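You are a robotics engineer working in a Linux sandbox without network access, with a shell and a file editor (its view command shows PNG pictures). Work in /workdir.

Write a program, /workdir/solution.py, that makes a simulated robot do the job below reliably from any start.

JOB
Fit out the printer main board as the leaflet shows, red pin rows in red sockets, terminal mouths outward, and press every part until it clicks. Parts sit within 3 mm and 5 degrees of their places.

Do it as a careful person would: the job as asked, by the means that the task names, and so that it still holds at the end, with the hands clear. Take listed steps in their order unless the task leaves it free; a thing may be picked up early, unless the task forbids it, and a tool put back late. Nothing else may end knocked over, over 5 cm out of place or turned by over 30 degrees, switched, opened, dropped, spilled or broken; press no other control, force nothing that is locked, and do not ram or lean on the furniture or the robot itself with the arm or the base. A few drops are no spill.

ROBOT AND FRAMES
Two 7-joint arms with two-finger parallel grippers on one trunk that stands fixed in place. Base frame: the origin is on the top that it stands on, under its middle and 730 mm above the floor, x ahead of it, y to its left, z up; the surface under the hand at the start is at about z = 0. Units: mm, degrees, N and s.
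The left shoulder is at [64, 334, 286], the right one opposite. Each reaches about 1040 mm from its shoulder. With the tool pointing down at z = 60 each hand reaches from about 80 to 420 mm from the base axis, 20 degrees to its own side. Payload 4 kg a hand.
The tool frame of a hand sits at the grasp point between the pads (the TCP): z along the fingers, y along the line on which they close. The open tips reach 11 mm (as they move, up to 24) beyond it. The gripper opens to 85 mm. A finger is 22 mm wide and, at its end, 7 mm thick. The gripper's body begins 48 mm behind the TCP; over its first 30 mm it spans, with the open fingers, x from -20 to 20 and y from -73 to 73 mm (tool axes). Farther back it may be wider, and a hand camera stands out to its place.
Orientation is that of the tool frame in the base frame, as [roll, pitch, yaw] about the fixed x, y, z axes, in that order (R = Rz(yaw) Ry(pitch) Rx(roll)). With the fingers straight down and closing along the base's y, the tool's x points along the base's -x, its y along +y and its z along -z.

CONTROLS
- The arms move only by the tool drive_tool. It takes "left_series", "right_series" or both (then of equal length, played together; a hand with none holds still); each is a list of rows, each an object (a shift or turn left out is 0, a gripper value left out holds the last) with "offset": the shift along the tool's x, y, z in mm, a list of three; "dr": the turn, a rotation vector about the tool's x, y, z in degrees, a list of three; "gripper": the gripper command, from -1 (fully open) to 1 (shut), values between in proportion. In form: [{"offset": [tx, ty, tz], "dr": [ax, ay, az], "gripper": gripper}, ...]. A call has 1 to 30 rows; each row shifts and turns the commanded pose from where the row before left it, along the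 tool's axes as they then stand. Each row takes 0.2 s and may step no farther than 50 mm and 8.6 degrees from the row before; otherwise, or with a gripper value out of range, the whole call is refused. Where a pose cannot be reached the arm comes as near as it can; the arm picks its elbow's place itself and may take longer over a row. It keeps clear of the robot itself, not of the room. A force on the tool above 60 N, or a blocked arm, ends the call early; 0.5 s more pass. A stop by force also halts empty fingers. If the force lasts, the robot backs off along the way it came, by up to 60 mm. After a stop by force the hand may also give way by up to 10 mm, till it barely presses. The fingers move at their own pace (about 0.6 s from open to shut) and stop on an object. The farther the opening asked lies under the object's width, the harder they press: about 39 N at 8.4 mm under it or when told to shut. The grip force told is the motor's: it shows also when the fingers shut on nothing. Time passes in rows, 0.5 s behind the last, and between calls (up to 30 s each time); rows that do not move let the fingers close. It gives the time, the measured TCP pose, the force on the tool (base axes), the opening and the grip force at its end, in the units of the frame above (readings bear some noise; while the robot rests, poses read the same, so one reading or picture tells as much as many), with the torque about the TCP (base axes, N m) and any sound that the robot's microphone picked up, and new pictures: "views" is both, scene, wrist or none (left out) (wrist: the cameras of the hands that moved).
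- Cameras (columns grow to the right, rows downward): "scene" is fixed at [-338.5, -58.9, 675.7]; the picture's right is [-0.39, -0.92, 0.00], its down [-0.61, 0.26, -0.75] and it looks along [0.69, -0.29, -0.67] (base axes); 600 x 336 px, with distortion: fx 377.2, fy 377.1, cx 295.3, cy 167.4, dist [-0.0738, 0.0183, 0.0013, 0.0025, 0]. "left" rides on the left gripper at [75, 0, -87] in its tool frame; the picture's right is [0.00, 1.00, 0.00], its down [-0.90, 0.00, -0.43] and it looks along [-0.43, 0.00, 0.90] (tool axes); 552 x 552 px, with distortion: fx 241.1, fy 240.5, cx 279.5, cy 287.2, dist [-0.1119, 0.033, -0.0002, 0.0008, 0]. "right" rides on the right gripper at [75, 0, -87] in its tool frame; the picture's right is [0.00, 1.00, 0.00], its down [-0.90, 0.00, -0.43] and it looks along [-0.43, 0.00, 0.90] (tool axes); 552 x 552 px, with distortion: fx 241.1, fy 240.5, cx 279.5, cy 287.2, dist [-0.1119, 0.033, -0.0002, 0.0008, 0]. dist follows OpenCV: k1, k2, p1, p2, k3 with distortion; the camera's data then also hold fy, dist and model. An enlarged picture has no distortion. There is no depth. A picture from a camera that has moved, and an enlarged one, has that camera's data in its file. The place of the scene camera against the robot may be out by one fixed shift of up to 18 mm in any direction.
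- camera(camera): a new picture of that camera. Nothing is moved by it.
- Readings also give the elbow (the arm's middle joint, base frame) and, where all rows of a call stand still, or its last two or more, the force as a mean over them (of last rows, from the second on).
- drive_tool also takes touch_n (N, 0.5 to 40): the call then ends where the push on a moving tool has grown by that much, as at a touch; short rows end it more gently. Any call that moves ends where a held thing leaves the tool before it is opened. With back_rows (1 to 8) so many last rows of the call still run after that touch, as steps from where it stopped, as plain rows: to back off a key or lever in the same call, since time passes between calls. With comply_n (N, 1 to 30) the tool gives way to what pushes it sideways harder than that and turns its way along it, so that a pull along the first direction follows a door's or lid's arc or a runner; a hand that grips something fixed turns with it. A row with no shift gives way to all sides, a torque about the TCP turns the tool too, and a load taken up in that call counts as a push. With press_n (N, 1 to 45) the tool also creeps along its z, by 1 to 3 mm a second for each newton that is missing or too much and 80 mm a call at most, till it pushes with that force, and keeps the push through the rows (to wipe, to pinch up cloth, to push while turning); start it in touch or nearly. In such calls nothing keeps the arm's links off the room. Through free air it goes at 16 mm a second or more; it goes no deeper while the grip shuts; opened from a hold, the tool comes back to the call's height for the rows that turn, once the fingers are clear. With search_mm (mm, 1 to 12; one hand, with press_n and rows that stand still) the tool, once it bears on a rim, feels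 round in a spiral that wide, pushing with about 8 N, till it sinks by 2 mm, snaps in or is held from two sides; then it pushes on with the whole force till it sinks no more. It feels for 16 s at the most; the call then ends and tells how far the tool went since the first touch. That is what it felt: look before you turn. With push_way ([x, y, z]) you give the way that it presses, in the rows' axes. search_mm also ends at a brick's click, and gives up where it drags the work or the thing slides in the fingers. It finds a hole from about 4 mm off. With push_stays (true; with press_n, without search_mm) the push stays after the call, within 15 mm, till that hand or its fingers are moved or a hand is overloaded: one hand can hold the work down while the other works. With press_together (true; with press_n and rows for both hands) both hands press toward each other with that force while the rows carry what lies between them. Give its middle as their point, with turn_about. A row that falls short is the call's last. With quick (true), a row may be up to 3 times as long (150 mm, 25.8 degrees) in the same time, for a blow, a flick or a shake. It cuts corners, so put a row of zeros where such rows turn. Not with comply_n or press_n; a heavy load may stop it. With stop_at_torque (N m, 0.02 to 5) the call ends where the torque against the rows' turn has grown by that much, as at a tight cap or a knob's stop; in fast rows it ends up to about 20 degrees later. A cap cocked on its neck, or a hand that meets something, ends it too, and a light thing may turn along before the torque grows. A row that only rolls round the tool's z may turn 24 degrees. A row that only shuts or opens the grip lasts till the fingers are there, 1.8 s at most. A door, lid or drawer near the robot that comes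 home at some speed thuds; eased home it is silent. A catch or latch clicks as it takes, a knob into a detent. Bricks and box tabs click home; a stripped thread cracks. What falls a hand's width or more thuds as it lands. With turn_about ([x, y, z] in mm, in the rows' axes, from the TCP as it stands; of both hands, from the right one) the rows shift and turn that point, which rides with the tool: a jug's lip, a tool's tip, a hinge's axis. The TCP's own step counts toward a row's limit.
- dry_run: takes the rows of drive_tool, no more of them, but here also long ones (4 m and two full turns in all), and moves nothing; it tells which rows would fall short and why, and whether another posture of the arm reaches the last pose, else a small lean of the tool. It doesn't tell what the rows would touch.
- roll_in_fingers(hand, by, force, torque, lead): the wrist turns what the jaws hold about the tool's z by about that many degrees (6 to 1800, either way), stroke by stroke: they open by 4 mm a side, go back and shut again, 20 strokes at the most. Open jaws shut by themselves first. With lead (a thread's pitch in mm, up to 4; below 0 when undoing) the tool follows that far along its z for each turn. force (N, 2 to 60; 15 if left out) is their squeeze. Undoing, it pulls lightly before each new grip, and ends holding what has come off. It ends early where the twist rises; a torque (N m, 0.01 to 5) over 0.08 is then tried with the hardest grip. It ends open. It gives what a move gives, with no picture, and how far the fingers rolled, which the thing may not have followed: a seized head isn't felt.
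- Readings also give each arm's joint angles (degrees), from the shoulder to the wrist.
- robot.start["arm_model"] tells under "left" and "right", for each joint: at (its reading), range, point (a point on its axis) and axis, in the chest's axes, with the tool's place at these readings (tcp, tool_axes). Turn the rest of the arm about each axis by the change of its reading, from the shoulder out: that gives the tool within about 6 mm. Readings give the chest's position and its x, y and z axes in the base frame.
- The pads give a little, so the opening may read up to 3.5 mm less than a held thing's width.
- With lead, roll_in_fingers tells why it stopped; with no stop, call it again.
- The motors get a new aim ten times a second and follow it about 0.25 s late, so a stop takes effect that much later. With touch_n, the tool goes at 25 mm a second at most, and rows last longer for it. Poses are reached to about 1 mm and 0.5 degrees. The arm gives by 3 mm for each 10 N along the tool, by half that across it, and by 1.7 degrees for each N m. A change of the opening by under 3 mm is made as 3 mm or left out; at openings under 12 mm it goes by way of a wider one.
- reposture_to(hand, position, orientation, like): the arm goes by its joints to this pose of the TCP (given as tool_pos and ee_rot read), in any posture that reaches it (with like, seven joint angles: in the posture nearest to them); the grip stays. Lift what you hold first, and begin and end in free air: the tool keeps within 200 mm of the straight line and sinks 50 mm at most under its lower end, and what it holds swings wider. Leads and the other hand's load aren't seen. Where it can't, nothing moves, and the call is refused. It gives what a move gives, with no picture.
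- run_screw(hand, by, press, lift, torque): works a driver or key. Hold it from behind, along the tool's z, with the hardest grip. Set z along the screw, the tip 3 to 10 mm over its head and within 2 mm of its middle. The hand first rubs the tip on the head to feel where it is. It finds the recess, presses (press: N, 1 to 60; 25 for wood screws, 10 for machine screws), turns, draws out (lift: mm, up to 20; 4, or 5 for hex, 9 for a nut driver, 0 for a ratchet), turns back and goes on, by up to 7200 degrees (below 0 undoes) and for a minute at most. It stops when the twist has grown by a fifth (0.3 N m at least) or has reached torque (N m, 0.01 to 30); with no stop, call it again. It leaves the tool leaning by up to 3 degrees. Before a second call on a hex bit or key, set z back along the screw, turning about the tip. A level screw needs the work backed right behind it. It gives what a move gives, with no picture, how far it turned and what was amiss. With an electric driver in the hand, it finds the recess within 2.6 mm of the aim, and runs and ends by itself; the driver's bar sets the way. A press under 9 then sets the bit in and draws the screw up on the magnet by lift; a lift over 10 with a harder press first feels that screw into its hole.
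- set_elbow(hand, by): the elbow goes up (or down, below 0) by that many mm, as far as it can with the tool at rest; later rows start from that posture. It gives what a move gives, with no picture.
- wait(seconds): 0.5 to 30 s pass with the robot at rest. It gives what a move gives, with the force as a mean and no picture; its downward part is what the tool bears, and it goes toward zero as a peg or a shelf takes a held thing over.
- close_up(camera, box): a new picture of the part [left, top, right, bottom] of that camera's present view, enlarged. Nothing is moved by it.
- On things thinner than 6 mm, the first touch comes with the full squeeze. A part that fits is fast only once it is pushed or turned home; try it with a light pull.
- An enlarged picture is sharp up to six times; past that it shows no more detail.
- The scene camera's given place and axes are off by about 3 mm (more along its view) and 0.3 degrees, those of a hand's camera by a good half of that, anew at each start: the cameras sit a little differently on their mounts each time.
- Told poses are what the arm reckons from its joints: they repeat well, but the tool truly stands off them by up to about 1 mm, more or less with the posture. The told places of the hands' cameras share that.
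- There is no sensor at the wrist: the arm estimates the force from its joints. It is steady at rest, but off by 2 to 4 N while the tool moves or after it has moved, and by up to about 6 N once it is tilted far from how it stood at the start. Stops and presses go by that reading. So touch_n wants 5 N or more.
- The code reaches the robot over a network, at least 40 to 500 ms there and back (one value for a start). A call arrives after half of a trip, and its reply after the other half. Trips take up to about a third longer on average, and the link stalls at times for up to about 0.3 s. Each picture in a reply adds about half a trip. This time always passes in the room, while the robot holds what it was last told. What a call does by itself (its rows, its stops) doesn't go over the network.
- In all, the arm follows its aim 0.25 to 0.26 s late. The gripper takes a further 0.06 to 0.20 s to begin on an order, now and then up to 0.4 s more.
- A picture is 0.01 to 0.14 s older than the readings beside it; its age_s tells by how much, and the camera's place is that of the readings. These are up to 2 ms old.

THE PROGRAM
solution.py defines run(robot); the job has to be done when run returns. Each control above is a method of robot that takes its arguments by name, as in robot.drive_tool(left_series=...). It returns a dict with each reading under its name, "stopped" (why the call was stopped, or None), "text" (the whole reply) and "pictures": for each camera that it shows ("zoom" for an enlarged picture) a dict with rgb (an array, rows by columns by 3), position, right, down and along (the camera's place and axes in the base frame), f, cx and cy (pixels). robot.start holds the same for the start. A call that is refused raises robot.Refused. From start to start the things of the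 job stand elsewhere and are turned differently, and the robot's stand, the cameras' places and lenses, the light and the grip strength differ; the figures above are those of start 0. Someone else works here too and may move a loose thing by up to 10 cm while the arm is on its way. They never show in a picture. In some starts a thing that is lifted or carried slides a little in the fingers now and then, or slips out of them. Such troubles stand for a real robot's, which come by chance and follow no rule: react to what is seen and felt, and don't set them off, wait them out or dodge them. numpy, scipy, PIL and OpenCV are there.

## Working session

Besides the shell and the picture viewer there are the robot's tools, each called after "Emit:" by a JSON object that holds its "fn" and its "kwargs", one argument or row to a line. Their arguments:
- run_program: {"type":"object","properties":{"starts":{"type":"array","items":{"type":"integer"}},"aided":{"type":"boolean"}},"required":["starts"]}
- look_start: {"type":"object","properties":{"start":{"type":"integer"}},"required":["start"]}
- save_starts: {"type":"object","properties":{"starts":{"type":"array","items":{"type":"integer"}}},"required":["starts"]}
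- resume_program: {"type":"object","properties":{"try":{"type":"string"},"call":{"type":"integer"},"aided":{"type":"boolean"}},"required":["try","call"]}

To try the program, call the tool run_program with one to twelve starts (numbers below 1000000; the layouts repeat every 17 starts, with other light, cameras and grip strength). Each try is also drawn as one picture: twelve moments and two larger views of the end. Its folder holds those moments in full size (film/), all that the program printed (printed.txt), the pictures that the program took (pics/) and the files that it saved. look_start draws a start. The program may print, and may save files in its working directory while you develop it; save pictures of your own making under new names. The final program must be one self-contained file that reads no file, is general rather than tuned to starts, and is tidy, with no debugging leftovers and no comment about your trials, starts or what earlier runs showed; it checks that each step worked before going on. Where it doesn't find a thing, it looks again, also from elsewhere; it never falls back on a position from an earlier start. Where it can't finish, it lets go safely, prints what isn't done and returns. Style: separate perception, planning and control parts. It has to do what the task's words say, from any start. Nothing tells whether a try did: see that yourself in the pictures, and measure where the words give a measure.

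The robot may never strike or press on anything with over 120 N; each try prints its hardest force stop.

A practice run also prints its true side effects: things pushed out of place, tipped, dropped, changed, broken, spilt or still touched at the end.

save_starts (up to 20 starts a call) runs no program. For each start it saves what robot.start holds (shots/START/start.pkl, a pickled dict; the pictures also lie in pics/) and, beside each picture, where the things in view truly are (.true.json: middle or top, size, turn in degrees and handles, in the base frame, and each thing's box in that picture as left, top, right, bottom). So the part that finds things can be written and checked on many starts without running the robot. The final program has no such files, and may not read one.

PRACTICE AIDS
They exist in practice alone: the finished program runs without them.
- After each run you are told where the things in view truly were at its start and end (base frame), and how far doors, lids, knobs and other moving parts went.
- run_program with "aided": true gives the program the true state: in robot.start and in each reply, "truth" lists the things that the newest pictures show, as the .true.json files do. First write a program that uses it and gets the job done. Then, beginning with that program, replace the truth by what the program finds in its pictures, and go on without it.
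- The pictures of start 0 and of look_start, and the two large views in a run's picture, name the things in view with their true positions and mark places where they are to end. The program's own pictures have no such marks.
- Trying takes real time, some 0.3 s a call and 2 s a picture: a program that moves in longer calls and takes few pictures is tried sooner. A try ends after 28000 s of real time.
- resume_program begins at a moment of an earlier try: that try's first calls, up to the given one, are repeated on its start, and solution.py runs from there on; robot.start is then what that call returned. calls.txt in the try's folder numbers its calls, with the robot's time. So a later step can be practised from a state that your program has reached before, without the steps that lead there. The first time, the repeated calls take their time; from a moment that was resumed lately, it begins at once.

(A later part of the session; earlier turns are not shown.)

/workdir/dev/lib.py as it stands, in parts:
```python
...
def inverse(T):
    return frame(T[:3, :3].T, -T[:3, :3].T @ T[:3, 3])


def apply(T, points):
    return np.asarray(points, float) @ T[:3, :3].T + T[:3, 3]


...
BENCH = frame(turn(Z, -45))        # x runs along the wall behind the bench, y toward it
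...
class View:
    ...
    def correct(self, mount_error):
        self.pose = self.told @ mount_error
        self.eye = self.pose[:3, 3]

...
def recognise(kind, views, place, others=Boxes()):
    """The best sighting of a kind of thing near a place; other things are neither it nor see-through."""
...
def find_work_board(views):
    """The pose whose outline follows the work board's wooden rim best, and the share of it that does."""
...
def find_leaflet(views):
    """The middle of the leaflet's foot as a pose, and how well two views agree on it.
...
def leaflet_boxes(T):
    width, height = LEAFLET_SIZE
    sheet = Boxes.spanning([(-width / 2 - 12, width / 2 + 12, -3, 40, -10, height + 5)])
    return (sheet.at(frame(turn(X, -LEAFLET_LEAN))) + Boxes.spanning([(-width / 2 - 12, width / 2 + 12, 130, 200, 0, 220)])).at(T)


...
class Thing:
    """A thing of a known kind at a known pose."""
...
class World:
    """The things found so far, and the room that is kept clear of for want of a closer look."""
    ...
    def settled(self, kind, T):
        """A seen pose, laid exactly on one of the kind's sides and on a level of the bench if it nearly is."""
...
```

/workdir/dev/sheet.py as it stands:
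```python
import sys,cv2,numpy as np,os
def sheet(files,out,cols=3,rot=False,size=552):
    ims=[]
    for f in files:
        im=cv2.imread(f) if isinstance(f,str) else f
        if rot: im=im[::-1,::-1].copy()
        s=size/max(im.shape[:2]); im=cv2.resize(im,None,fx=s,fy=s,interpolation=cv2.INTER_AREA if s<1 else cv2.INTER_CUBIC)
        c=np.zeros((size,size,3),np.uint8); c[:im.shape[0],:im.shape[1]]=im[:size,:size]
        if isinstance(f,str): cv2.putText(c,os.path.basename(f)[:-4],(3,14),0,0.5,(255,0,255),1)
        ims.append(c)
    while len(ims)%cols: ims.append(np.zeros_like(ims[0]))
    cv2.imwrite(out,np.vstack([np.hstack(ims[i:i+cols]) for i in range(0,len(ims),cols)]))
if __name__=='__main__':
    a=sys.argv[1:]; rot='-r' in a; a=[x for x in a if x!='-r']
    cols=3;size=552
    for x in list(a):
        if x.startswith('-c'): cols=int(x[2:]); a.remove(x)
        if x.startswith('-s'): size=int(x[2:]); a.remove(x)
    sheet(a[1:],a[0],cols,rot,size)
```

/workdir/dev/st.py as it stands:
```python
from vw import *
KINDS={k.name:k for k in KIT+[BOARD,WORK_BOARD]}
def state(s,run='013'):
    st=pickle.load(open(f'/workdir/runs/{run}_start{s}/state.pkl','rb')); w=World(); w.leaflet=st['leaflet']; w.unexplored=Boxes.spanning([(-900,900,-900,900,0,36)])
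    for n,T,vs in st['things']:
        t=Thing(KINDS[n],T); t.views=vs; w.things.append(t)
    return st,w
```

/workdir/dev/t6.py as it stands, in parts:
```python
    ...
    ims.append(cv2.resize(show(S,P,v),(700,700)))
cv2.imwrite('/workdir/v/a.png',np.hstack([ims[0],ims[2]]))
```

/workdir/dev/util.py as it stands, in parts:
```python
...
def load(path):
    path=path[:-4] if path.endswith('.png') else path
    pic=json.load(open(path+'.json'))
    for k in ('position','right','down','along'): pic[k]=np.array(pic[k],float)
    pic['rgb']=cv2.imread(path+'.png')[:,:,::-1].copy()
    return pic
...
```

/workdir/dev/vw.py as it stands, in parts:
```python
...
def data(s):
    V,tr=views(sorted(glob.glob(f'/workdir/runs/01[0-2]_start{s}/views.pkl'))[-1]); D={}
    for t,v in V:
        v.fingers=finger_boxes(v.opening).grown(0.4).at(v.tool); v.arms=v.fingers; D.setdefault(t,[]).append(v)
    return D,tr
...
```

```bash
cd /workdir; grep -v "^    {" runs/017_start0/trace.txt | sed -e 's/the force on the tool changed.*/TOUCH/' | sed -n '22,400p' | cut -c1-200
```

```text
15 t23.5 r61 drive_too l 3 rows [-0.07 -0.63 21.9 ] g[]  -> p[ 247.8 -197.3   81.4] F[0.9 1.8 0.7] gap 9.2 
16 t25.0 r65 drive_too l 4 rows [ 0.12 -0.22  9.  ] g[] {'touch_n': 9.0} -> p[ 247.8 -198.2   72.6] F[0.7 0.1 0.9] gap 9.2 
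17 t25.0 r67 close_up l  {'box': [214, 242, 345, 374]} -> p[ 247.8 -198.2   72.6] F[0.7 0.1 0.9] gap 9.2 
  # sight stepper driver m 0.81 s 0.67 step [0.01, -0.33, -0.06] [-1.0, -1.1, 0.1] err [-0.17  0.83 -0.23] tilt 0/1
  # sight main board m 0.88 s 0.50 step [-0.07, -0.29, -0.11] [0.0, -0.2, -0.0] err [-0.49  1.14 -0.55] tilt 0/0
  # rel [0.27, 0.01, 9.44] [-0.2, 0.5, -0.2] hold [0.86, -0.01, 38.4] [-127.0, 127.2, 2.1]
18 t26.4 r70 drive_too l 1 rows [0.34 0.37 0.19] g[]  -> p[ 247.4 -197.7   72.4] F[0.8 0.1 0.2] gap 9.2 
  # by reading [0.16, 0.19, 9.52] [-0.0, -0.0, -0.1]
19 t29.6 r82 drive_too l 12 rows [ 0.17 -0.2  12.  ] g[] {'touch_n': 6.0} -> p[ 247.4 -197.9   63.9] F[0.3 0.7 2.7] gap 9.2 stopped in row 12 (left hand): TOUCH
  # by reading [0.28, 0.04, 1.02] [-0.0, -0.0, -0.1]
20 t29.6 r84 close_up l  {'box': [212, 244, 347, 379]} -> p[ 247.4 -197.9   63.9] F[0.3 0.7 2.7] gap 9.2 
  # sight stepper driver m 0.83 s 0.67 step [0.08, -0.27, -0.03] [-0.6, -1.1, 0.1] err [-0.02  0.46 -0.39] tilt 0/1
  # sight main board m 0.88 s 0.50 step [0.29, 0.1, -0.03] [0.3, 0.0, 0.0] err [-0.33  0.89 -0.58] tilt 0/0
  # rel [0.43, -0.05, 1.15] [-0.0, 0.0, -0.1] hold [0.8, -0.08, 38.36] [-126.8, 127.1, 1.7]
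21 t31.2 r90 drive_too l 2 rows [ 0.03 -0.04  2.5 ] g[]  -> p[ 247.4 -198.    63.8] F[0.  1.8 5.6] gap 9.2 
  # by reading [0.25, -0.02, 0.98] [-0.0, -0.0, -0.1]
22 t32.2 r93 drive_too l 2 rows [ 0.03 -0.04  2.5 ] g[]  -> p[ 247.4 -198.    63.7] F[-0.9  2.2 10.3] gap 9.2 
  # by reading [0.32, -0.09, 0.88] [-0.1, -0.1, -0.1]
23 t33.3 r97 drive_too l 2 rows [ 0.03 -0.04  2.5 ] g[]  -> p[ 247.4 -198.1   63.7] F[-1.4  3.4 13.6] gap 9.2 
  # by reading [0.39, -0.16, 0.88] [-0.1, -0.1, -0.1]
24 t34.4 r102 drive_too l 2 rows [ 0.03 -0.04  2.5 ] g[]  -> p[ 247.5 -198.2   63.6] F[-1.7  4.7 17.1] gap 9.2 
  # by reading [0.53, -0.16, 0.78] [-0.1, -0.1, -0.1]
25 t35.5 r106 drive_too l 2 rows [ 0.03 -0.04  2.5 ] g[]  -> p[ 247.5 -198.3   63.5] F[-1.3  5.7 21.8] gap 9.2 
  # by reading [0.67, -0.23, 0.68] [-0.1, -0.2, 0.0]
26 t36.6 r112 drive_too l 2 rows [ 0.03 -0.04  2.5 ] g[]  -> p[ 247.3 -198.2   63.6] F[-1.6  6.9 25. ] gap 9.2 
  # by reading [0.45, -0.3, 0.78] [-0.1, -0.2, 0.0]
27 t37.7 r118 drive_too l 2 rows [ 0.03 -0.04  2.5 ] g[]  -> p[ 247.6 -198.1   62.6] F[-1.5  8.3 27.6] gap 9.2 
  # by reading [0.66, -0.03, -0.22] [-0.1, -0.3, 0.0]
  # heard ['heard: snap']
28 t37.7 r120 close_up l  {'box': [212, 244, 348, 380]} -> p[ 247.6 -198.1   62.6] F[-1.5  8.3 27.6] gap 9.2 
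  # sight stepper driver m 0.84 s 0.76 step [-0.23, -0.4, -0.05] [-1.3, 0.2, 0.1] err [ 0.1   1.14 -0.86] tilt 1/1
  # sight main board m 0.88 s 0.51 step [0.33, -0.26, -0.04] [-0.1, 0.0, -0.0] err [-0.25  0.5   0.38] tilt 0/0
  # rel [0.19, -0.15, -0.23] [-0.7, 1.1, -0.1] hold [0.93, 0.23, 38.38] [126.5, -126.8, -1.0]
29 t40.0 r129 drive_too l 6 rows [ -0.22  -0.06 -16.2 ] g[]  -> p[ 247.3 -197.1   62.7] F[ 1.2 -1.3  0.7] gap 9.2 
  # by reading [-0.74, 0.44, -0.03] [-0.8, 0.8, 0.1]
30 t41.0 r133 drive_too l 1 rows [0 0 0] g[0.62]  -> p[ 247.3 -197.1   63.1] F[0.8 0.  1.7] gap 16.0 
31 t42.5 r137 drive_too l 4 rows [ -0.9    1.24 -35.08] g[]  -> p[ 247.1 -196.5   98.7] F[1.7 0.5 0.2] gap 16.0 
32 t42.5 r138 close_up l  {'box': [228, 238, 327, 338]} -> p[ 247.1 -196.5   98.7] F[1.7 0.5 0.2] gap 16.0 
  # sight main board m 0.89 s 0.51 step [-0.85, 0.64, -0.02] [-0.2, 0.2, -0.0] err [-0.28  0.56 -0.64] tilt 0/0
  # sight stepper driver m 0.84 s 0.70 step [-0.02, 0.1, 0.03] [0.2, -0.2, 0.2] err [-0.21  0.57 -0.54] tilt 0/0
  # final [-0.02, 0.1, 0.03] [0.2, -0.2, 0.2]
  # l w13 slant 0 lean -0>-0 seat c2.2(0.5,0.0)
33 t44.9 r144 drive_too l 1 rows [0 0 0] g[0.38]  -> p[ 247.1 -196.4   98.3] F[1.8 0.5 0.1] gap 26.0 
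34 t55.7 r165 reposture l   -> p[171.3  17.4 108.2] F[ 0.6 -1.4 -0.2] gap 26.0 
35 t56.8 r168 reposture l   -> p[170.5  17.6  78.3] F[-0.2  1.   0.9] gap 26.0 
36 t56.8 r169 close_up l  {'box': [234, 244, 326, 336]} -> p[170.5  17.6  78.3] F[-0.2  1.   0.9] gap 26.0 
  # sight stepper driver m 0.91 s 0.79 step [-0.25, -0.2, 0.05] [0.1, -0.0, -0.0] err [-0.09  0.99  0.05] tilt 0/0
37 t58.1 r172 drive_too l 1 rows [-0.29  0.2   0.  ] g[]  -> p[170.8  17.4  78.8] F[-0.2  0.9  0.9] gap 26.0 
38 t60.4 r176 drive_too l 8 rows [-0.02  0.06 40.  ] g[] {'touch_n': 9.0} -> p[170.8  17.8  38.3] F[ 0.2 -0.2  0.1] gap 26.0 
39 t61.7 r178 drive_too l 1 rows [0 0 0] g[1.0]  -> p[170.8  17.7  38.6] F[ 0.2 -0.2  0.3] gap 12.8 
40 t63.2 r183 drive_too l 4 rows [  0.02  -0.06 -40.  ] g[]  -> p[170.9  17.2  78.9] F[ 0.7  0.2 -1. ] gap 12.8 
41 t63.2 r184 close_up l  {'box': [233, 275, 325, 367]} -> p[170.9  17.2  78.9] F[ 0.7  0.2 -1. ] gap 12.8 
  # sight stepper driver m 0.87 s 0.66 step [0.02, -0.31, 0.0] [-0.0, -0.1, 0.1] err [-0.2   1.14  0.24] tilt 0/0
  # hold [-2.14, 0.31, 38.63] [180.0, -0.2, -0.3] planned [-2.0, 0.0, 38.38] [180.0, -0.0, 0.0]
42 t65.0 r188 reposture l   -> p[171.2  17.1 109.4] F[ 0.1 -0.9 -2.1] gap 12.8 
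43 t71.1 r205 reposture l   -> p[ 264.6 -215.4  122.5] F[ 0.2 -1.8  0.4] gap 12.8 
44 t72.2 r209 reposture l   -> p[ 264.9 -215.4   92.4] F[-0.1  0.5  0.6] gap 12.8 
45 t72.2 r211 close_up l  {'box': [189, 213, 370, 394]} -> p[ 264.9 -215.4   92.4] F[-0.1  0.5  0.6] gap 12.8 
  # sight stepper driver m 0.88 s 0.63 step [0.23, -0.23, -0.05] [-0.0, -0.9, -0.1] err [-0.33  0.44 -0.05] tilt 1/0
  # sight main board m 0.80 s 0.49 step [0.23, -0.21, 0.08] [-0.0, -0.0, -0.0] err [-0.26  0.26 -0.56] tilt 0/0
  # rel [-0.09, 0.17, 29.46] [0.1, -0.8, -0.0] hold [-1.93, 0.23, 38.68] [179.9, 0.1, -1.6]
46 t73.8 r215 drive_too l 2 rows [ 0.87  0.01 11.7 ] g[]  -> p[ 265.8 -215.8   80.8] F[0.2 0.1 1.4] gap 12.8 
47 t75.3 r219 drive_too l 4 rows [0.16 0.01 9.  ] g[] {'touch_n': 9.0} -> p[ 265.7 -215.9   71.6] F[ 0.2 -0.2  1.5] gap 12.8 
48 t75.3 r221 close_up l  {'box': [214, 247, 345, 377]} -> p[ 265.7 -215.9   71.6] F[ 0.2 -0.2  1.5] gap 12.8 
  # sight stepper driver m 0.90 s 0.69 step [0.23, -0.28, -0.0] [-0.0, -0.9, 0.1] err [0.11 0.32 0.57] tilt 0/1
  # sight main board m 0.75 s 0.50 step [0.11, 0.09, 0.08] [0.0, 0.1, 0.0] err [-0.1   0.21 -0.48] tilt 0/0
  # rel [0.01, 0.23, 8.97] [-0.2, -0.0, 0.0] hold [-1.93, 0.28, 38.64] [180.0, -0.1, -1.6]
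49 t76.7 r225 drive_too l 1 rows [ 2.39 -0.08 -0.09] g[]  -> p[ 267.2 -217.4   72.1] F[-0.7  0.6  1.2] gap 12.8 
  # by reading [2.16, 0.03, 9.03] [-0.2, -0.0, 0.1]
50 t80.2 r240 drive_too l 12 rows [ 0.23  0.03 12.  ] g[] {'touch_n': 6.0} -> p[ 267.4 -217.7   64.4] F[-0.2 -1.4  1.9] gap 12.8 stopped in row 12 (left hand): TOUCH
  # by reading [2.59, -0.12, 1.33] [-0.3, -0.1, 0.1]
51 t80.2 r242 close_up l  {'box': [213, 250, 346, 383]} -> p[ 267.4 -217.7   64.4] F[-0.2 -1.4  1.9] gap 12.8 
  # sight stepper driver m 0.88 s 0.68 step [0.17, -0.26, 0.05] [0.0, -0.5, -0.0] err [-0.33  0.53  0.17] tilt 0/1
  # sight main board m 0.75 s 0.50 step [-0.39, -0.11, 0.01] [-0.0, 0.0, 0.0] err [-0.43  0.4  -0.47] tilt 0/0
  # rel [2.7, 0.17, 1.56] [-0.1, 0.3, -0.1] hold [-1.99, 0.26, 38.58] [-180.0, -0.0, 1.0]
52 t81.5 r248 drive_too l 1 rows [-0.05  0.01 -3.  ] g[]  -> p[ 266.7 -217.4   67.4] F[ 1.2 -1.5 -0.2] gap 12.8 
53 t82.6 r254 drive_too l 2 rows [-2.19  0.17 -4.52] g[]  -> p[ 264.8 -215.9   72.2] F[ 1.  -1.5 -1.6] gap 12.8 
  # by reading [-0.23, -0.19, 9.26] [0.3, 0.4, -0.0]
54 t83.7 r258 drive_too l 1 rows [ 0.7  -0.28 -0.01] g[]  -> p[ 266.3 -216.2   71.6] F[ 0.9 -1.1 -1.3] gap 12.8 
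  # by reading [0.97, 0.66, 8.67] [0.3, 0.5, 0.1]
55 t84.5 r260 drive_too l 1 rows [-0.19  0.31  0.  ] g[]  -> p[ 266.1 -216.2   71.6] F[ 0.9 -1.2 -1.3] gap 12.8 
  # by reading [0.9, 0.52, 8.66] [0.3, 0.4, 0.1]
56 t86.7 r269 drive_too l 12 rows [ 0.16  0.02 12.  ] g[] {'touch_n': 6.0} -> p[ 265.6 -216.3   69.4] F[ 0.5 -0.1 -0.1] gap 12.8 stopped in row 7 (left hand): TOUCH
  # by reading [0.55, 0.09, 6.47] [0.3, 0.5, 0.1]
57 t86.7 r271 close_up l  {'box': [214, 247, 345, 379]} -> p[ 265.6 -216.3   69.4] F[ 0.5 -0.1 -0.1] gap 12.8 
  # sight stepper driver m 0.89 s 0.66 step [-0.05, -0.29, 0.12] [0.0, 0.4, 0.3] err [-0.16  0.81  0.06] tilt 2/1
  # sight main board m 0.77 s 0.49 step [-1.38, 0.01, -0.03] [0.1, 0.1, 0.3] err [-0.4   0.33 -0.49] tilt 0/0
  # rel [1.76, 0.01, 6.42] [0.3, 1.3, -0.1] hold [-2.21, 0.29, 38.51] [-180.0, 0.4, -0.4]
58 t90.4 r287 drive_too l 13 rows [ 0.52  0.17 24.99] g[] {'touch_n': 40} -> p[ 266.2 -217.    60.3] F[-2.2  7.4 28.3] gap 12.8 
  # by reading [3.09, 0.02, -2.61] [0.2, 0.8, 0.1]
  # heard []
59 t90.4 r289 close_up l  {'box': [212, 252, 347, 387]} -> p[ 266.2 -217.    60.3] F[-2.2  7.4 28.3] gap 12.8 
  # sight stepper driver m 0.92 s 0.60 step [-0.26, -0.28, 0.29] [-0.0, 1.0, -0.0] err [-0.46  0.37  0.15] tilt 2/0
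  # sight main board m 0.73 s 0.54 step [-0.42, 0.07, -0.03] [-0.1, -0.1, 0.0] err [-0.64  0.76  0.48] tilt 0/0
  # rel [3.01, 0.03, -2.37] [0.2, 1.6, -0.3] hold [-2.43, 0.28, 38.34] [180.0, 0.1, 1.3]
60 t92.8 r303 drive_too l 6 rows [  0.64  -0.03 -15.91] g[]  -> p[ 265.9 -217.    60.4] F[ 0.  -0.4  2.1] gap 12.8 
  # by reading [3.41, -0.15, -2.21] [0.3, 1.0, -0.2]
61 t93.9 r308 drive_too l 1 rows [0 0 0] g[0.53]  -> p[ 265.9 -217.    60.2] F[-0.1 -0.3  1. ] gap 20.0 
62 t95.3 r313 drive_too l 4 rows [ -0.53   0.01 -35.1 ] g[]  -> p[ 266.  -216.4   96.2] F[ 1.3 -0.6 -1.6] gap 20.0 
63 t95.3 r314 close_up l  {'box': [231, 249, 330, 348]} -> p[ 266.  -216.4   96.2] F[ 1.3 -0.6 -1.6] gap 20.0 
  # sight main board m 0.81 s 0.54 step [-0.05, -0.27, 0.04] [0.0, 0.0, 0.1] err [-0.87  0.58 -0.49] tilt 0/0
  # sight stepper driver m 0.63 s 0.38 step [1.03, -0.29, -0.08] [-0.3, 0.7, 0.1] err [-2.41  2.54  2.5 ] tilt 1/0
  # final [1.03, -0.29, -0.08] [-0.3, 0.7, 0.1]
  # l w34 slant 8 lean -8>-8 seat c3.8(0.0,0.0)
64 t97.9 r320 drive_too l 1 rows [0 0 0] g[0.06]  -> p[ 265.8 -216.4   95.9] F[ 0.7  0.1 -1.6] gap 40.0 
65 t100.6 r328 reposture l   -> p[110.6 -28.5 151.6] F[ 0.2  0.3 -0.6] gap 40.0 
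66 t100.6 r330 close_up l  {'box': [233, 201, 325, 293]} -> p[110.6 -28.5 151.6] F[ 0.2  0.3 -0.6] gap 40.0 
  # sight radio module m 0.88 s 0.76 step [0.48, 0.28, 0.06] [0.1, -0.5, -0.0] err [ 0.06  1.14 -0.36] tilt 1/0
67 t101.9 r334 drive_too l 1 rows [ 0.23 -0.19 -0.18] g[]  -> p[111.2 -27.9 151.3] F[-0.1  0.2 -0.2] gap 40.0 
68 t107.0 r348 drive_too l 22 rows [ 13.32   0.2  109.19] g[] {'touch_n': 9.0} -> p[110.7 -27.9  40.6] F[0.1 0.8 0.6] gap 40.0 
69 t108.3 r354 drive_too l 1 rows [0 0 0] g[1.0]  -> p[110.8 -27.9  40.9] F[0.2 0.9 1. ] gap 34.0 
70 t111.2 r365 drive_too l 11 rows [ -13.32   -0.2  -109.19] g[]  -> p[111.4 -27.9 150.8] F[ 0.5  0.8 -2.6] gap 34.0 
71 t111.2 r367 close_up l  {'box': [226, 273, 332, 379]} -> p[111.4 -27.9 150.8] F[ 0.5  0.8 -2.6] gap 34.0 
  # sight radio module m 0.51 s 0.48 step [-0.34, -0.23, 0.05] [0.7, 1.4, 0.2] err [-0.65  0.18 -0.59] tilt 1/1
  # hold [-1.79, 0.23, 29.47] [-179.0, 0.4, 9.5] planned [-2.0, 0.0, 29.9] [-179.6, 0.0, 11.8]
72 t114.6 r378 reposture l   -> p[ 348.3 -265.1  215. ] F[-0.6  0.1 -0.9] gap 34.0 
73 t116.4 r384 reposture l   -> p[ 214.8 -236.3   83.3] F[ 1.5  1.9 -1.4] gap 34.0 
74 t116.4 r385 close_up l  {'box': [185, 211, 374, 401]} -> p[ 214.8 -236.3   83.3] F[ 1.5  1.9 -1.4] gap 34.0 
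  # sight radio module m 0.63 s 0.62 step [0.0, -0.19, 0.1] [0.5, 0.6, 0.3] err [-0.08  0.26 -0.07] tilt 1/1
  # sight main board m 0.86 s 0.53 step [0.15, 0.23, 0.29] [0.0, 0.0, 0.0] err [-0.6   0.62 -0.2 ] tilt 0/0
  # rel [0.64, -0.41, 30.47] [0.3, 0.7, 0.1] hold [-1.46, 0.19, 29.37] [-179.2, 0.5, 10.8]
75 t117.9 r391 drive_too l 2 rows [ 0.84 -0.71 12.18] g[]  -> p[ 213.6 -235.3   71.1] F[-1.1  0.7 -1.2] gap 34.0 
76 t119.4 r397 drive_too l 4 rows [ 1.08 -0.08  8.94] g[] {'touch_n': 9.0} -> p[ 214.4 -235.7   62.4] F[ 0.1  1.4 -0.1] gap 34.0 
77 t119.4 r399 close_up l  {'box': [211, 249, 348, 385]} -> p[ 214.4 -235.7   62.4] F[ 0.1  1.4 -0.1] gap 34.0 
  # sight radio module m 0.65 s 0.57 step [-0.02, -0.18, 0.1] [0.6, 0.5, 0.2] err [ 0.18  1.15 -0.51] tilt 0/1
  # sight main board m 0.94 s 0.65 step [0.3, 0.25, 0.01] [0.0, 0.0, -0.1] err [-0.2   0.56 -0.19] tilt 0/0
  # rel [0.05, 0.08, 8.98] [0.2, -0.0, 0.2] hold [-1.48, 0.18, 29.37] [-179.1, 0.4, 10.9]
78 t120.8 r404 drive_too l 1 rows [ 0.37 -0.3  -0.08] g[]  -> p[ 214.6 -235.7   62.5] F[0.1 1.5 0. ] gap 34.0 
  # by reading [0.0, -0.19, 8.94] [0.1, -0.2, 0.3]
79 t123.3 r415 drive_too l 12 rows [ 1.5  -0.11 11.91] g[] {'touch_n': 6.0} -> p[ 214.3 -236.1   58.4] F[0.4 1.4 0. ] gap 34.0 stopped in row 9 (left hand): TOUCH
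  # by reading [0.09, -0.69, 4.84] [0.1, -0.2, 0.3]
80 t123.3 r417 close_up l  {'box': [210, 250, 348, 388]} -> p[ 214.3 -236.1   58.4] F[0.4 1.4 0. ] gap 34.0 
  # sight radio module m 0.65 s 0.58 step [0.05, -0.18, 0.13] [0.7, 0.3, 0.2] err [-0.48  0.7  -0.59] tilt 0/1
  # sight main board m 0.95 s 0.62 step [-0.05, -0.38, -0.12] [-0.0, -0.1, 0.0] err [-0.53  0.37 -0.31] tilt 0/0
  # rel [0.0, -0.31, 5.1] [0.2, -0.1, 0.1] hold [-1.41, 0.18, 29.33] [-179.0, 0.3, 11.2]
81 t126.1 r430 drive_too l 8 rows [0 0 0] g[] {'press_n': 42} -> p[ 214.5 -236.2   51.2] F[-1.  12.  41.2] gap 34.0 
  # by reading [0.64, -0.36, -2.16] [-0.0, -0.6, 0.2]
  # heard ['heard: snap']
82 t126.1 r432 close_up l  {'box': [209, 253, 350, 394]} -> p[ 214.5 -236.2   51.2] F[-1.  12.  41.2] gap 34.0 
  # sight radio module m 0.64 s 0.53 step [-1.62, -0.41, 0.77] [-0.4, 0.8, 0.3] err [-0.98  1.51 -1.75] tilt 1/1
  # sight main board m 0.94 s 0.63 step [0.33, 0.14, -0.1] [0.1, -0.1, 0.0] err [-0.25  0.23  0.59] tilt 0/0
  # rel [-1.24, -0.34, -1.84] [-1.2, -0.1, 0.2] hold [-3.16, 0.41, 28.92] [179.2, -0.4, -10.4]
83 t127.5 r438 drive_too l 1 rows [-0.  0.  0.] g[]  -> p[ 214.6 -236.6   50.8] F[-0.7 10.9 40.4] gap 34.0 
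  # by reading [-0.99, -0.85, -1.78] [-1.2, -0.2, 0.4]
84 t129.4 r446 drive_too l 1 rows [0 0 0] g[0.04]  -> p[ 214.2 -235.3   50.7] F[ 0.4  0.4 -1.6] gap 41.5 
85 t130.9 r450 drive_too l 4 rows [ -3.6    0.57 -34.41] g[]  -> p[ 211.6 -233.4   59.1] F[-0.2 -0.5 -2.1] gap 41.5 
86 t130.9 r451 close_up l  {'box': [217, 252, 341, 375]} -> p[ 211.6 -233.4   59.1] F[-0.2 -0.5 -2.1] gap 41.5 
  # sight main board m 0.95 s 0.63 step [-1.01, 0.1, -0.03] [-0.1, 0.2, 0.1] err [ 0.2  -0.01 -0.45] tilt 0/0
  # sight radio module m 0.68 s 0.55 step [0.05, -0.38, 0.01] [-1.1, 0.5, 0.1] err [0.35 0.22 0.26] tilt 1/1
  # final [0.05, -0.38, 0.01] [-1.1, 0.5, 0.1]
  # l w19 slant 38 lean 49>-37 seat c12.9(0.0,0.0)
87 t133.4 r457 drive_too l 1 rows [0 0 0] g[0.41]  -> p[ 211.1 -233.8   59.3] F[-1.6 -1.7  0.3] gap 24.8 
88 t137.8 r468 reposture l   -> p[ 570.3 -253.3  551.2] F[ 0.8  1.5 -2.3] gap 24.5 
89 t139.9 r473 reposture l   -> p[ 202.8 -323.6   76.4] F[ 0.7  0.5 -2.2] gap 24.5 
90 t139.9 r474 close_up l  {'box': [232, 293, 324, 385]} -> p[ 202.8 -323.6   76.4] F[ 0.7  0.5 -2.2] gap 24.5 
  # sight red fuse m 0.99 s 0.84 step [-0.04, 0.01, -0.02] [0.1, 1.0, 0.3] err [-0.3   1.26  0.17] tilt 87/87
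91 t141.3 r476 drive_too l 1 rows [0.04 0.47 0.1 ] g[]  -> p[ 203.3 -323.7   77.2] F[ 1.1  0.4 -2.3] gap 24.5 
92 t143.8 r481 drive_too l 9 rows [-30.27  -0.13  26.15] g[] {'touch_n': 9.0} -> p[ 203.6 -324.1   36.6] F[-0.7 -0.5 -0.1] gap 24.5 
93 t144.9 r485 drive_too l 1 rows [0 0 0] g[1.0]  -> p[ 203.6 -323.8   36.3] F[-0.7 -0.5  0.2] gap 19.2 
94 t146.6 r490 drive_too l 5 rows [ 30.27   0.13 -26.15] g[]  -> p[ 203.3 -323.1   77. ] F[ 0.1  1.  -0.5] gap 19.2 
95 t146.6 r492 close_up l  {'box': [233, 280, 325, 372]} -> p[ 203.3 -323.1   77. ] F[ 0.1  1.  -0.5] gap 19.2 
  # sight red fuse m 0.95 s 0.76 step [0.09, -0.25, -0.48] [-3.6, 0.7, 0.3] err [-0.91  0.37 -0.08] tilt 83/87
  # hold [0.5, 0.09, 36.01] [-108.2, -107.1, 32.4] planned [0.0, 0.0, 35.83] [-105.7, -105.7, 35.9]
96 t150.6 r503 reposture l   -> p[ 512.2 -265.4  457.1] F[-0.7  0.  -2.5] gap 19.2 
97 t153.9 r514 reposture l   -> p[ 260.1 -240.9   81.8] F[ 2.5  0.2 -0.2] gap 19.2 
98 t153.9 r516 close_up l  {'box': [185, 200, 374, 389]} -> p[ 260.1 -240.9   81.8] F[ 2.5  0.2 -0.2] gap 19.2 
  # sight red fuse m 0.82 s 0.79 step [0.03, 0.62, -0.59] [1.3, 0.8, 0.3] err [-0.14  0.76  0.32] tilt 2/1
  # sight main board m 0.71 s 0.50 step [0.55, 2.48, -0.11] [0.1, -0.0, -0.7] err [ 0.3   0.36 -0.55] tilt 0/0
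  # rel [-0.67, -1.24, 29.55] [1.6, 0.8, 1.0] hold [1.25, 0.03, 35.57] [-105.1, -104.0, 36.4]
99 t155.4 r523 drive_too l 2 rows [8.64 0.22 7.84] g[]  -> p[ 261.9 -239.8   69.7] F[ 0.6  0.5 -0.3] gap 19.2 
100 t156.9 r532 drive_too l 4 rows [ 5.65 -0.12  7.  ] g[] {'touch_n': 9.0} -> p[ 262.1 -239.7   60.9] F[ 0.5 -0.3  0.2] gap 19.2 
101 t156.9 r535 close_up l  {'box': [213, 242, 346, 376]} -> p[ 262.1 -239.7   60.9] F[ 0.5 -0.3  0.2] gap 19.2 
  # sight red fuse m 0.79 s 0.69 step [0.06, 0.24, -0.57] [-0.9, 0.8, 0.0] err [0.12 0.62 0.15] tilt 2/1
  # sight main board m 0.66 s 0.48 step [-0.11, 0.18, 0.09] [-0.1, -0.0, -0.0] err [ 0.38  0.59 -0.46] tilt 0/0
  # rel [-0.1, -0.61, 9.27] [-2.0, 0.1, -0.3] hold [0.94, 0.06, 35.78] [-106.2, -105.7, 34.5]
102 t158.3 r543 drive_too l 1 rows [-0.98 -0.19 -0.43] g[]  -> p[ 261.2 -240.7   61.9] F[ 1.3 -0.3 -0.3] gap 19.2 
  # by reading [0.36, -0.58, 9.39] [0.1, -0.2, -0.1]
103 t159.2 r549 drive_too l 1 rows [ 0.35 -0.21 -0.27] g[]  -> p[ 262.  -239.4   61.8] F[ 0.3 -0.1 -0.7] gap 19.2 
  # by reading [-0.0, 0.85, 9.32] [0.0, -0.2, -0.1]
104 t160.1 r554 drive_too l 1 rows [-0.48  0.05  0.36] g[]  -> p[ 260.3 -240.5   62.1] F[ 0.8 -0.1 -0.3] gap 19.2 
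  # by reading [-0.42, -1.13, 9.62] [0.0, -0.2, -0.1]
105 t161.0 r561 drive_too l 1 rows [ 0.64  0.34 -0.47] g[]  -> p[ 262.2 -239.8   62.3] F[-0.3  0.  -0.7] gap 19.2 
  # by reading [0.42, 0.71, 9.82] [0.0, -0.2, -0.1]
106 t163.3 r577 drive_too l 13 rows [ 7.53 -0.13 10.1 ] g[] {'touch_n': 6.0} -> p[ 262.3 -240.3   57.7] F[0.8 0.6 0.5] gap 19.2 stopped in row 8 (left hand): TOUCH
  # by reading [0.86, 0.43, 5.23] [0.0, -0.2, -0.1]
107 t163.3 r580 close_up l  {'box': [212, 246, 346, 379]} -> p[ 262.3 -240.3   57.7] F[0.8 0.6 0.5] gap 19.2 
  # sight red fuse m 0.69 s 0.56 step [0.1, 0.04, -0.5] [-1.2, 0.6, 0.3] err [-0.38  0.66  0.32] tilt 0/1
  # sight main board m 0.63 s 0.43 step [-0.12, 0.07, -0.03] [-0.0, -0.0, 0.0] err [ 0.35  0.72 -0.49] tilt 0/0
  # rel [0.41, -0.0, 5.45] [-0.2, -0.3, -0.0] hold [0.73, 0.1, 35.84] [-106.6, -105.8, 34.6]
108 t164.9 r587 drive_too l 2 rows [ 1.49 -0.03  2.  ] g[]  -> p[ 262.3 -240.3   57.7] F[0.6 2.1 3.6] gap 19.2 
  # by reading [0.87, 0.01, 5.38] [-0.4, -0.4, -0.0]
109 t166.0 r596 drive_too l 2 rows [ 1.49 -0.03  2.  ] g[]  -> p[ 262.4 -240.4   57.2] F[0.6 2.7 7.3] gap 19.2 
  # by reading [1.13, -0.04, 4.92] [-0.5, -0.6, 0.1]
110 t167.1 r601 drive_too l 2 rows [ 1.49 -0.03  2.  ] g[]  -> p[ 262.4 -240.4   57.2] F[ 0.2  4.3 11. ] gap 19.2 
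  # by reading [1.09, -0.14, 4.99] [-0.7, -0.6, -0.0]
111 t168.2 r606 drive_too l 2 rows [ 1.49 -0.03  2.  ] g[]  -> p[ 262.5 -240.4   57.1] F[-0.2  5.6 14.3] gap 19.2 
  # by reading [1.19, -0.12, 4.93] [-0.8, -0.6, -0.1]
112 t169.3 r612 drive_too l 2 rows [ 1.49 -0.03  2.  ] g[]  -> p[ 262.5 -240.4   57. ] F[-0.5  6.9 17.4] gap 19.2 
  # by reading [1.18, -0.22, 4.91] [-1.0, -0.7, -0.2]
113 t170.4 r619 drive_too l 2 rows [ 1.49 -0.03  2.  ] g[]  -> p[ 262.3 -240.3   52.5] F[-0.1  6.2 14.2] gap 19.2 
  # by reading [0.93, -0.19, 0.33] [-0.8, -0.5, -0.1]
  # heard ['heard: snap']
114 t170.4 r621 close_up l  {'box': [211, 249, 346, 384]} -> p[ 262.3 -240.3   52.5] F[-0.1  6.2 14.2] gap 19.2 
  # sight red fuse m 0.55 s 0.54 step [0.2, 0.09, -0.5] [-2.2, 0.8, -0.1] err [ 0.19  0.34 -0.28] tilt 2/1
  # sight main board m 0.57 s 0.38 step [0.49, -0.05, -0.22] [0.0, -0.0, -0.0] err [ 0.64  0.34 -0.71] tilt 0/0
  # rel [0.56, -0.05, 0.1] [-1.9, -0.2, -0.5] hold [0.77, 0.2, 35.82] [-106.9, -106.5, 33.3]
115 t172.3 r631 drive_too l 4 rows [-5.89  0.15 -7.83] g[]  -> p[ 262.1 -239.8   52.6] F[ 1.6  0.3 -1.7] gap 19.2 
  # by reading [0.01, 0.25, 0.51] [-1.7, 0.1, -0.2]
116 t173.4 r635 drive_too l 1 rows [0 0 0] g[0.38]  -> p[ 261.5 -240.6   53.9] F[ 0.5  0.6 -1. ] gap 26.0 
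117 t174.9 r638 drive_too l 4 rows [-21.07   0.02 -28.08] g[]  -> p[ 261.2 -239.7   88.6] F[ 0.1 -1.1 -2.4] gap 26.0 
118 t174.9 r639 close_up l  {'box': [226, 217, 334, 325]} -> p[ 261.2 -239.7   88.6] F[ 0.1 -1.1 -2.4] gap 26.0 
  # sight main board m 0.83 s 0.55 step [-1.0, -1.46, -0.0] [-0.0, 0.1, -0.3] err [-0.08  0.01 -0.72] tilt 0/0
  # sight red fuse m 0.98 s 0.75 step [0.69, -0.18, 0.05] [-1.2, -0.5, 1.1] err [ 0.27 -0.12 -0.32] tilt 1/1
  # final [0.69, -0.18, 0.05] [-1.2, -0.5, 1.1]
```

```bash
cd /workdir/dev && cat t_surv.py; cat collect.py; python3 -c "
from vw import *
for f in ('cal_0.pkl','loc_0.pkl'):
    d=pickle.load(open(f,'rb')); print(f,type(d),list(d)[:20] if isinstance(d,dict) else len(d)); k=list(d)[0]; print(repr(d[k])[:900] if isinstance(d,dict) else repr(k)[:900])
"
```

```text
from vw import *
import time
cal={}
for s in map(int,sys.argv[1:]):
    D,tr=data(s); tt={t['name']:t for t in tr}; t0=time.time()
    L,ag=find_leaflet(D['leaf']); l=[t for t in tr if 'board leaflet' in t['name'] and not t['tilt']]; t2=time.time()
    e=[np.append(apply(inverse(L),x['centre'])[:2],eul(L)[2]-x['yaw']).round() for x in l]
    known=cell_boxes()+leaflet_boxes(L)
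    leads=[d for v in D['survey'] for d in find_leads(v,known) if d.colour==RED]; P=np.array([d.place for d in leads]); A=np.array([d.area for d in leads])
    near=np.linalg.norm(P[:,None]-P,axis=2)<65; i=(near@A).argmax(); guess=np.average(P[near[i]],axis=0,weights=A[near[i]])
    vs=[v for v in D['board'] if v.hand=='left']
    b=recognise(BOARD,vs,guess); tb=tt['printer main board']; t3=time.time()
    print(s,'leaf',*e,'%.2f'%ag,'| board',(apply(b.pose,[0,0,26.5])-tb['centre']).round(),eul(b.pose).round(),'%.2f %.2f'%(b.match,b.support),end=' ')
    T=b.pose
    for h in HANDS:
        E,f=calibrate([v for v in D['board'] if v.hand==h],T); T=f.pose; cal[s,h]=(E,f.pose); print('%.1f %.2f'%(f.pose[2,3],f.support),end=' ')
    print(eul(T).round(1),'t %.0f %.0f %.0f'%(t2-t0,t3-t2,time.time()-t3),flush=True)
pickle.dump(cal,open('dev/cal_%s.pkl'%sys.argv[1],'wb'))
import sys; sys.path.insert(0,'/workdir/dev')
from explore import *
def bench(u,v,z=0): return apply(BENCH,[u,v,z])
def run(robot):
    t0=time.time(); w=World(); c=Crew(robot,w); L,R=c.arms['left'],c.arms['right']; V=[]; truth={}
    def note(r):
        for t in r.get('truth') or []: truth[t['name'],tuple(t['centre'])]=t
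    note(robot.start)
    call=c.link.call
    def call2(*a,**k):
        r=call(*a,**k); note(r); return r
    c.link.call=call2
    def keep(tag,v): 
        a=c.arms[v.hand]; v.reading=a.pose; v.aim=a.aim; V.append((tag,v)); return v
    c.rise(L); c.rise(R)
    def station(a,u,v,yaw,lean):
        T=frame(pointing_down(yaw,lean),bench(u,v,SURVEY_HEIGHT+10)); q,_=a.reach.postures(T,c.obstacles(a),a.posture); c.travel(a,q[0])
    c.park(L)
    station(R,540,-10,225,0)
    keep('survey',R.look(bench(540,-40,10),220)); keep('survey',R.look(bench(330,-40,10),220))
    station(L,360,100,225,0); keep('leaf',L.look(bench(380,220,100),290))
    station(L,250,70,225,0); keep('leaf',L.look(bench(380,220,100),290))
    station(L,190,-10,225,0); keep('survey',L.look(bench(150,-40,10),220)); keep('survey',L.look(bench(380,-40,10),220))
    w.unexplored=Boxes(); w.leaflet=truth_world({'truth':list(truth.values())})
    b=[np.array(t['centre'],float) for t in truth.values() if t['name']=='printer main board'][0]-10*Z
    def parts(side):
        return sorted([t for t in truth.values() if t['name'] not in('printer main board','small work board','main board leaflet') and (apply(inverse(BENCH),t['centre'])[0]>400)==side],key=lambda t:apply(inverse(BENCH),t['centre'])[0])
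    for a,side in((L,False),(R,True)):
        a.set_opening(25); keep('fingers',a.look(apply(a.pose,[0,0,5]),32)); a.set_opening(85)
        vs=[]
        for d,s in((220,25),(260,35),(190,40),(220,10)):
            try: vs.append(keep('board',c.look(b,90,d,vs,[a],s)))
            except Setback as e: print(e)
        for t in parts(side):
            vs=[]; big=t['name']=='fan bridge'
            for k in range(2):
                try: vs.append(keep((t['name'],tuple(t['centre'])),c.look(np.array(t['centre'],float),100 if big else 36,220 if big else 165,vs)))
                except Setback as e: print(t['name'],e)
    pickle.dump((V,list(truth.values())),open('views.pkl','wb'))
    print('done',len(V),round(time.time()-t0),c.link.readings['t'],round(time.process_time()))
cal_0.pkl <class 'dict'> [(0, 'left'), (0, 'right'), (1, 'left'), (1, 'right'), (2, 'left'), (2, 'right'), (3, 'left'), (3, 'right'), (4, 'left'), (4, 'right'), (5, 'left'), (5, 'right'), (6, 'left'), (6, 'right'), (7, 'left'), (7, 'right')]
(array([[ 1.  ,  0.  ,  0.  , -0.14],
       [-0.  ,  1.  , -0.  ,  0.89],
       [-0.  ,  0.  ,  1.  , -0.62],
       [ 0.  ,  0.  ,  0.  ,  1.  ]]), array([[   0.71,    0.71,   -0.  ,  263.07],
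       [  -0.71,    0.71,   -0.  , -247.84],
       [  -0.  ,    0.  ,    1.  ,   12.54],
       [   0.  ,    0.  ,    0.  ,    1.  ]]))
loc_0.pkl <class 'list'> 99
(0, ('radio module', (105.0, -28.0, 19.0)), 'radio', array([[  0.99,   0.15,   0.  , 105.06],
       [ -0.15,   0.99,  -0.  , -27.01],
       [ -0.  ,  -0.  ,   1.  ,  13.3 ],
       [  0.  ,   0.  ,   0.  ,   1.  ]]), np.float32(1776.835), np.float32(0.81403077), 0.8060245270736733, array([0.09, 0.99, 0.87]), np.float64(0.2655679869990738), 3.1941099166870117)
```

```bash
cd /workdir && mkdir -p dev/worlds && cat > dev/mkworld.py <<'EOF'
from st import *
cal={**pickle.load(open('/workdir/dev/cal_0.pkl','rb')),**pickle.load(open('/workdir/dev/cal_8.pkl','rb'))}
BY={'stepper driver':[DRIVER],'radio module':[RADIO],'board fuse':[RED_FUSE,YELLOW_FUSE],'terminal block':[GREEN_TERMINAL,ORANGE_TERMINAL],'fan bridge':[BRIDGE],'driver fan':[FAN]}
for s in map(int,sys.argv[1:]):
    if s==9:
        st,w=state(9); out=[(t.kind.name,t.pose) for t in w.things]; leaf=w.leaflet
    else:
        D,tr=data(s); w=World()
        for vs in D.values():
            for v in vs: v.correct(cal[s,v.hand][0])
        leaf=leaflet_boxes(find_leaflet(D['leaf'])[0]); wb=find_work_board(D['survey'])[0]; w.things=[Thing(WORK_BOARD,wb)]
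        out=[('work board',wb),('main board',w.settled(BOARD,cal[s,'right'][1]))]
        for tag,vs in D.items():
            if isinstance(tag,tuple):
                r=max((recognise(k,vs,np.array(tag[1])) for k in BY[tag[0]]),key=lambda x:x.merit)
                if r.credible: out.append((r.kind.name,w.settled(r.kind,r.pose)))
                else: print(s,tag,'not credible %.2f %.2f'%(r.match,r.support))
    pickle.dump((out,leaf),open(f'/workdir/dev/worlds/{s}.pkl','wb')); print(s,len(out),flush=True)
EOF
export OMP_NUM_THREADS=1; cd dev; (python3 mkworld.py 0 1 2 3 4 5 6 7 9 > a.txt 2>&1 &) ; python3 mkworld.py 8 10 11 12 13 14 15 16 > b.txt 2>&1; sleep 20; cat a.txt b.txt
```

```text
0 14
Traceback (most recent call last):
  File "/workdir/dev/mkworld.py", line 15, in <module>
    r=max((recognise(k,vs,np.array(tag[1])) for k in BY[tag[0]]),key=lambda x:x.merit)
                                                     ~~^^^^^^^^
KeyError: 'orange cloth'
8 ('board fuse', (236.0, -352.0, 14.0)) not credible 0.94 0.21
8 13
10 14
11 14
Traceback (most recent call last):
  File "/workdir/dev/mkworld.py", line 15, in <module>
    r=max((recognise(k,vs,np.array(tag[1])) for k in BY[tag[0]]),key=lambda x:x.merit)
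                                                     ~~^^^^^^^^
KeyError: 'orange cloth'
```

```bash
cd /workdir/dev; export OMP_NUM_THREADS=1; python3 - <<'EOF'
from vw import *
import json
for s in range(17):
    th={}
    for f in glob.glob(f'/workdir/shots/{s}/pics/*.true.json'):
        for t in json.load(open(f))['things']: th[t['name'],tuple(t['centre'])]=t
    if s!=9:
        for t in data(s)[1]: th[t['name'],tuple(t['centre'])]=t
    print(s,[(t['name'],apply(inverse(BENCH),t['centre']).round().tolist(),t['size'],t['tilt']) for t in th.values() if t['name'] not in('stepper driver','radio module','board fuse','terminal block','fan bridge','driver fan','printer main board','small work board','main board leaflet')])
EOF
sed -i 's/if isinstance(tag,tuple):/if isinstance(tag,tuple) and tag[0] in BY:/' mkworld.py
(python3 mkworld.py 1 2 3 4 5 6 7 9 > a.txt 2>&1 &) ; python3 mkworld.py 12 13 14 15 16 > b.txt 2>&1; sleep 100; cat a.txt b.txt
```

```text
0 []
1 14
2 14
3 17
4 ('stepper driver', (-17.0, -148.0, 12.0)) not credible 0.37 0.15
4 ('driver fan', (260.0, -435.0, 15.0)) not credible 0.91 0.26
4 12
5 14
6 14
7 ('stepper driver', (16.0, -179.0, 7.0)) not credible 0.29 0.07
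7 ('stepper driver', (148.0, -138.0, 19.0)) not credible 0.83 0.29
7 12
9 14
12 14
13 ('stepper driver', (60.0, -223.0, 11.0)) not credible 0.35 0.12
13 13
14 ('radio module', (198.0, -136.0, 19.0)) not credible 0.23 0.00
14 ('stepper driver', (311.0, -72.0, 7.0)) not credible 0.66 0.18
14 ('stepper driver', (189.0, -266.0, 19.0)) not credible 0.80 0.20
14 11
15 14
16 ('radio module', (207.0, -177.0, 19.0)) not credible 0.24 0.00
16 13Traceback (most recent call last):
  File "<stdin>", line 9, in <module>
KeyError: 'size'
```

```bash
cd /workdir/dev; export OMP_NUM_THREADS=1; python3 - <<'EOF'
from vw import *
import json
for s in range(17):
    th={}
    for f in glob.glob(f'/workdir/shots/{s}/pics/*.true.json'):
        for t in json.load(open(f))['things']: th[t['name'],tuple(t['centre'])]=t
    if s!=9:
        for t in data(s)[1]: th[t['name'],tuple(t['centre'])]=t
    print(s,[(t['name'],apply(inverse(BENCH),t['centre']).round().tolist(),t.get('size')) for t in th.values() if t['name'] not in('stepper driver','radio module','board fuse','terminal block','fan bridge','driver fan','printer main board','small work board','main board leaflet')])
ims=[]
for s,key in ((8,(236.0, -352.0, 14.0)),(4,(-17.0, -148.0, 12.0)),(4,(260.0, -435.0, 15.0)),(7,(16.0, -179.0, 7.0)),(7,(148.0, -138.0, 19.0)),(13,(60.0, -223.0, 11.0)),(14,(198.0, -136.0, 19.0)),(14,(311.0, -72.0, 7.0)),(14,(189.0, -266.0, 19.0)),(16,(207.0, -177.0, 19.0))):
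    D,tr=data(s)
    for tag,vs in D.items():
        if isinstance(tag,tuple) and tag[1]==key:
            for v in vs: 
                im=cv2.resize(v.rgb[:,:,::-1],(300,300)); cv2.putText(im,'%d %s'%(s,tag[0]),(4,14),0,0.5,(255,0,255),1); ims.append(im)
while len(ims)%4: ims.append(ims[0]*0)
cv2.imwrite('/workdir/v/a.png',np.vstack([np.hstack(ims[i:i+4]) for i in range(0,len(ims),4)]))
EOF
```

```text
0 []
1 [('orange cloth', [-166.0, 28.0, 18.0], None), ('red parts tray', [-390.0, 80.0, 143.0], [80.0, 56.0, 26.0]), ('hex key', [-470.0, -10.0, 133.0], [95.0, 36.0, 5.0])]
2 [('orange cloth', [-166.0, 28.0, 18.0], None)]
3 [('orange cloth', [-166.0, 28.0, 18.0], None)]
4 [('orange cloth', [-166.0, 28.0, 18.0], None)]
5 [('orange cloth', [-166.0, 28.0, 18.0], None)]
6 []
7 [('orange cloth', [-166.0, 28.0, 18.0], None)]
8 [('orange cloth', [-166.0, 28.0, 18.0], None)]
9 []
10 [('orange cloth', [-166.0, 28.0, 18.0], None)]
11 [('orange cloth', [-166.0, 28.0, 18.0], None)]
12 [('orange cloth', [-166.0, 28.0, 18.0], None), ('red parts tray', [-390.0, 80.0, 143.0], [80.0, 56.0, 26.0]), ('spool scale', [-470.0, 300.0, 139.0], [170.0, 220.0, 18.0]), ('gearbox leaflet', [710.0, 158.0, -228.0], [420.0, 193.0, 265.0])]
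13 [('orange cloth', [-166.0, 28.0, 18.0], None)]
14 [('orange cloth', [-165.0, 78.0, 18.0], None)]
15 [('orange cloth', [-166.0, 28.0, 18.0], None), ('gearbox leaflet', [710.0, 158.0, -228.0], [420.0, 193.0, 265.0])]
16 []
```

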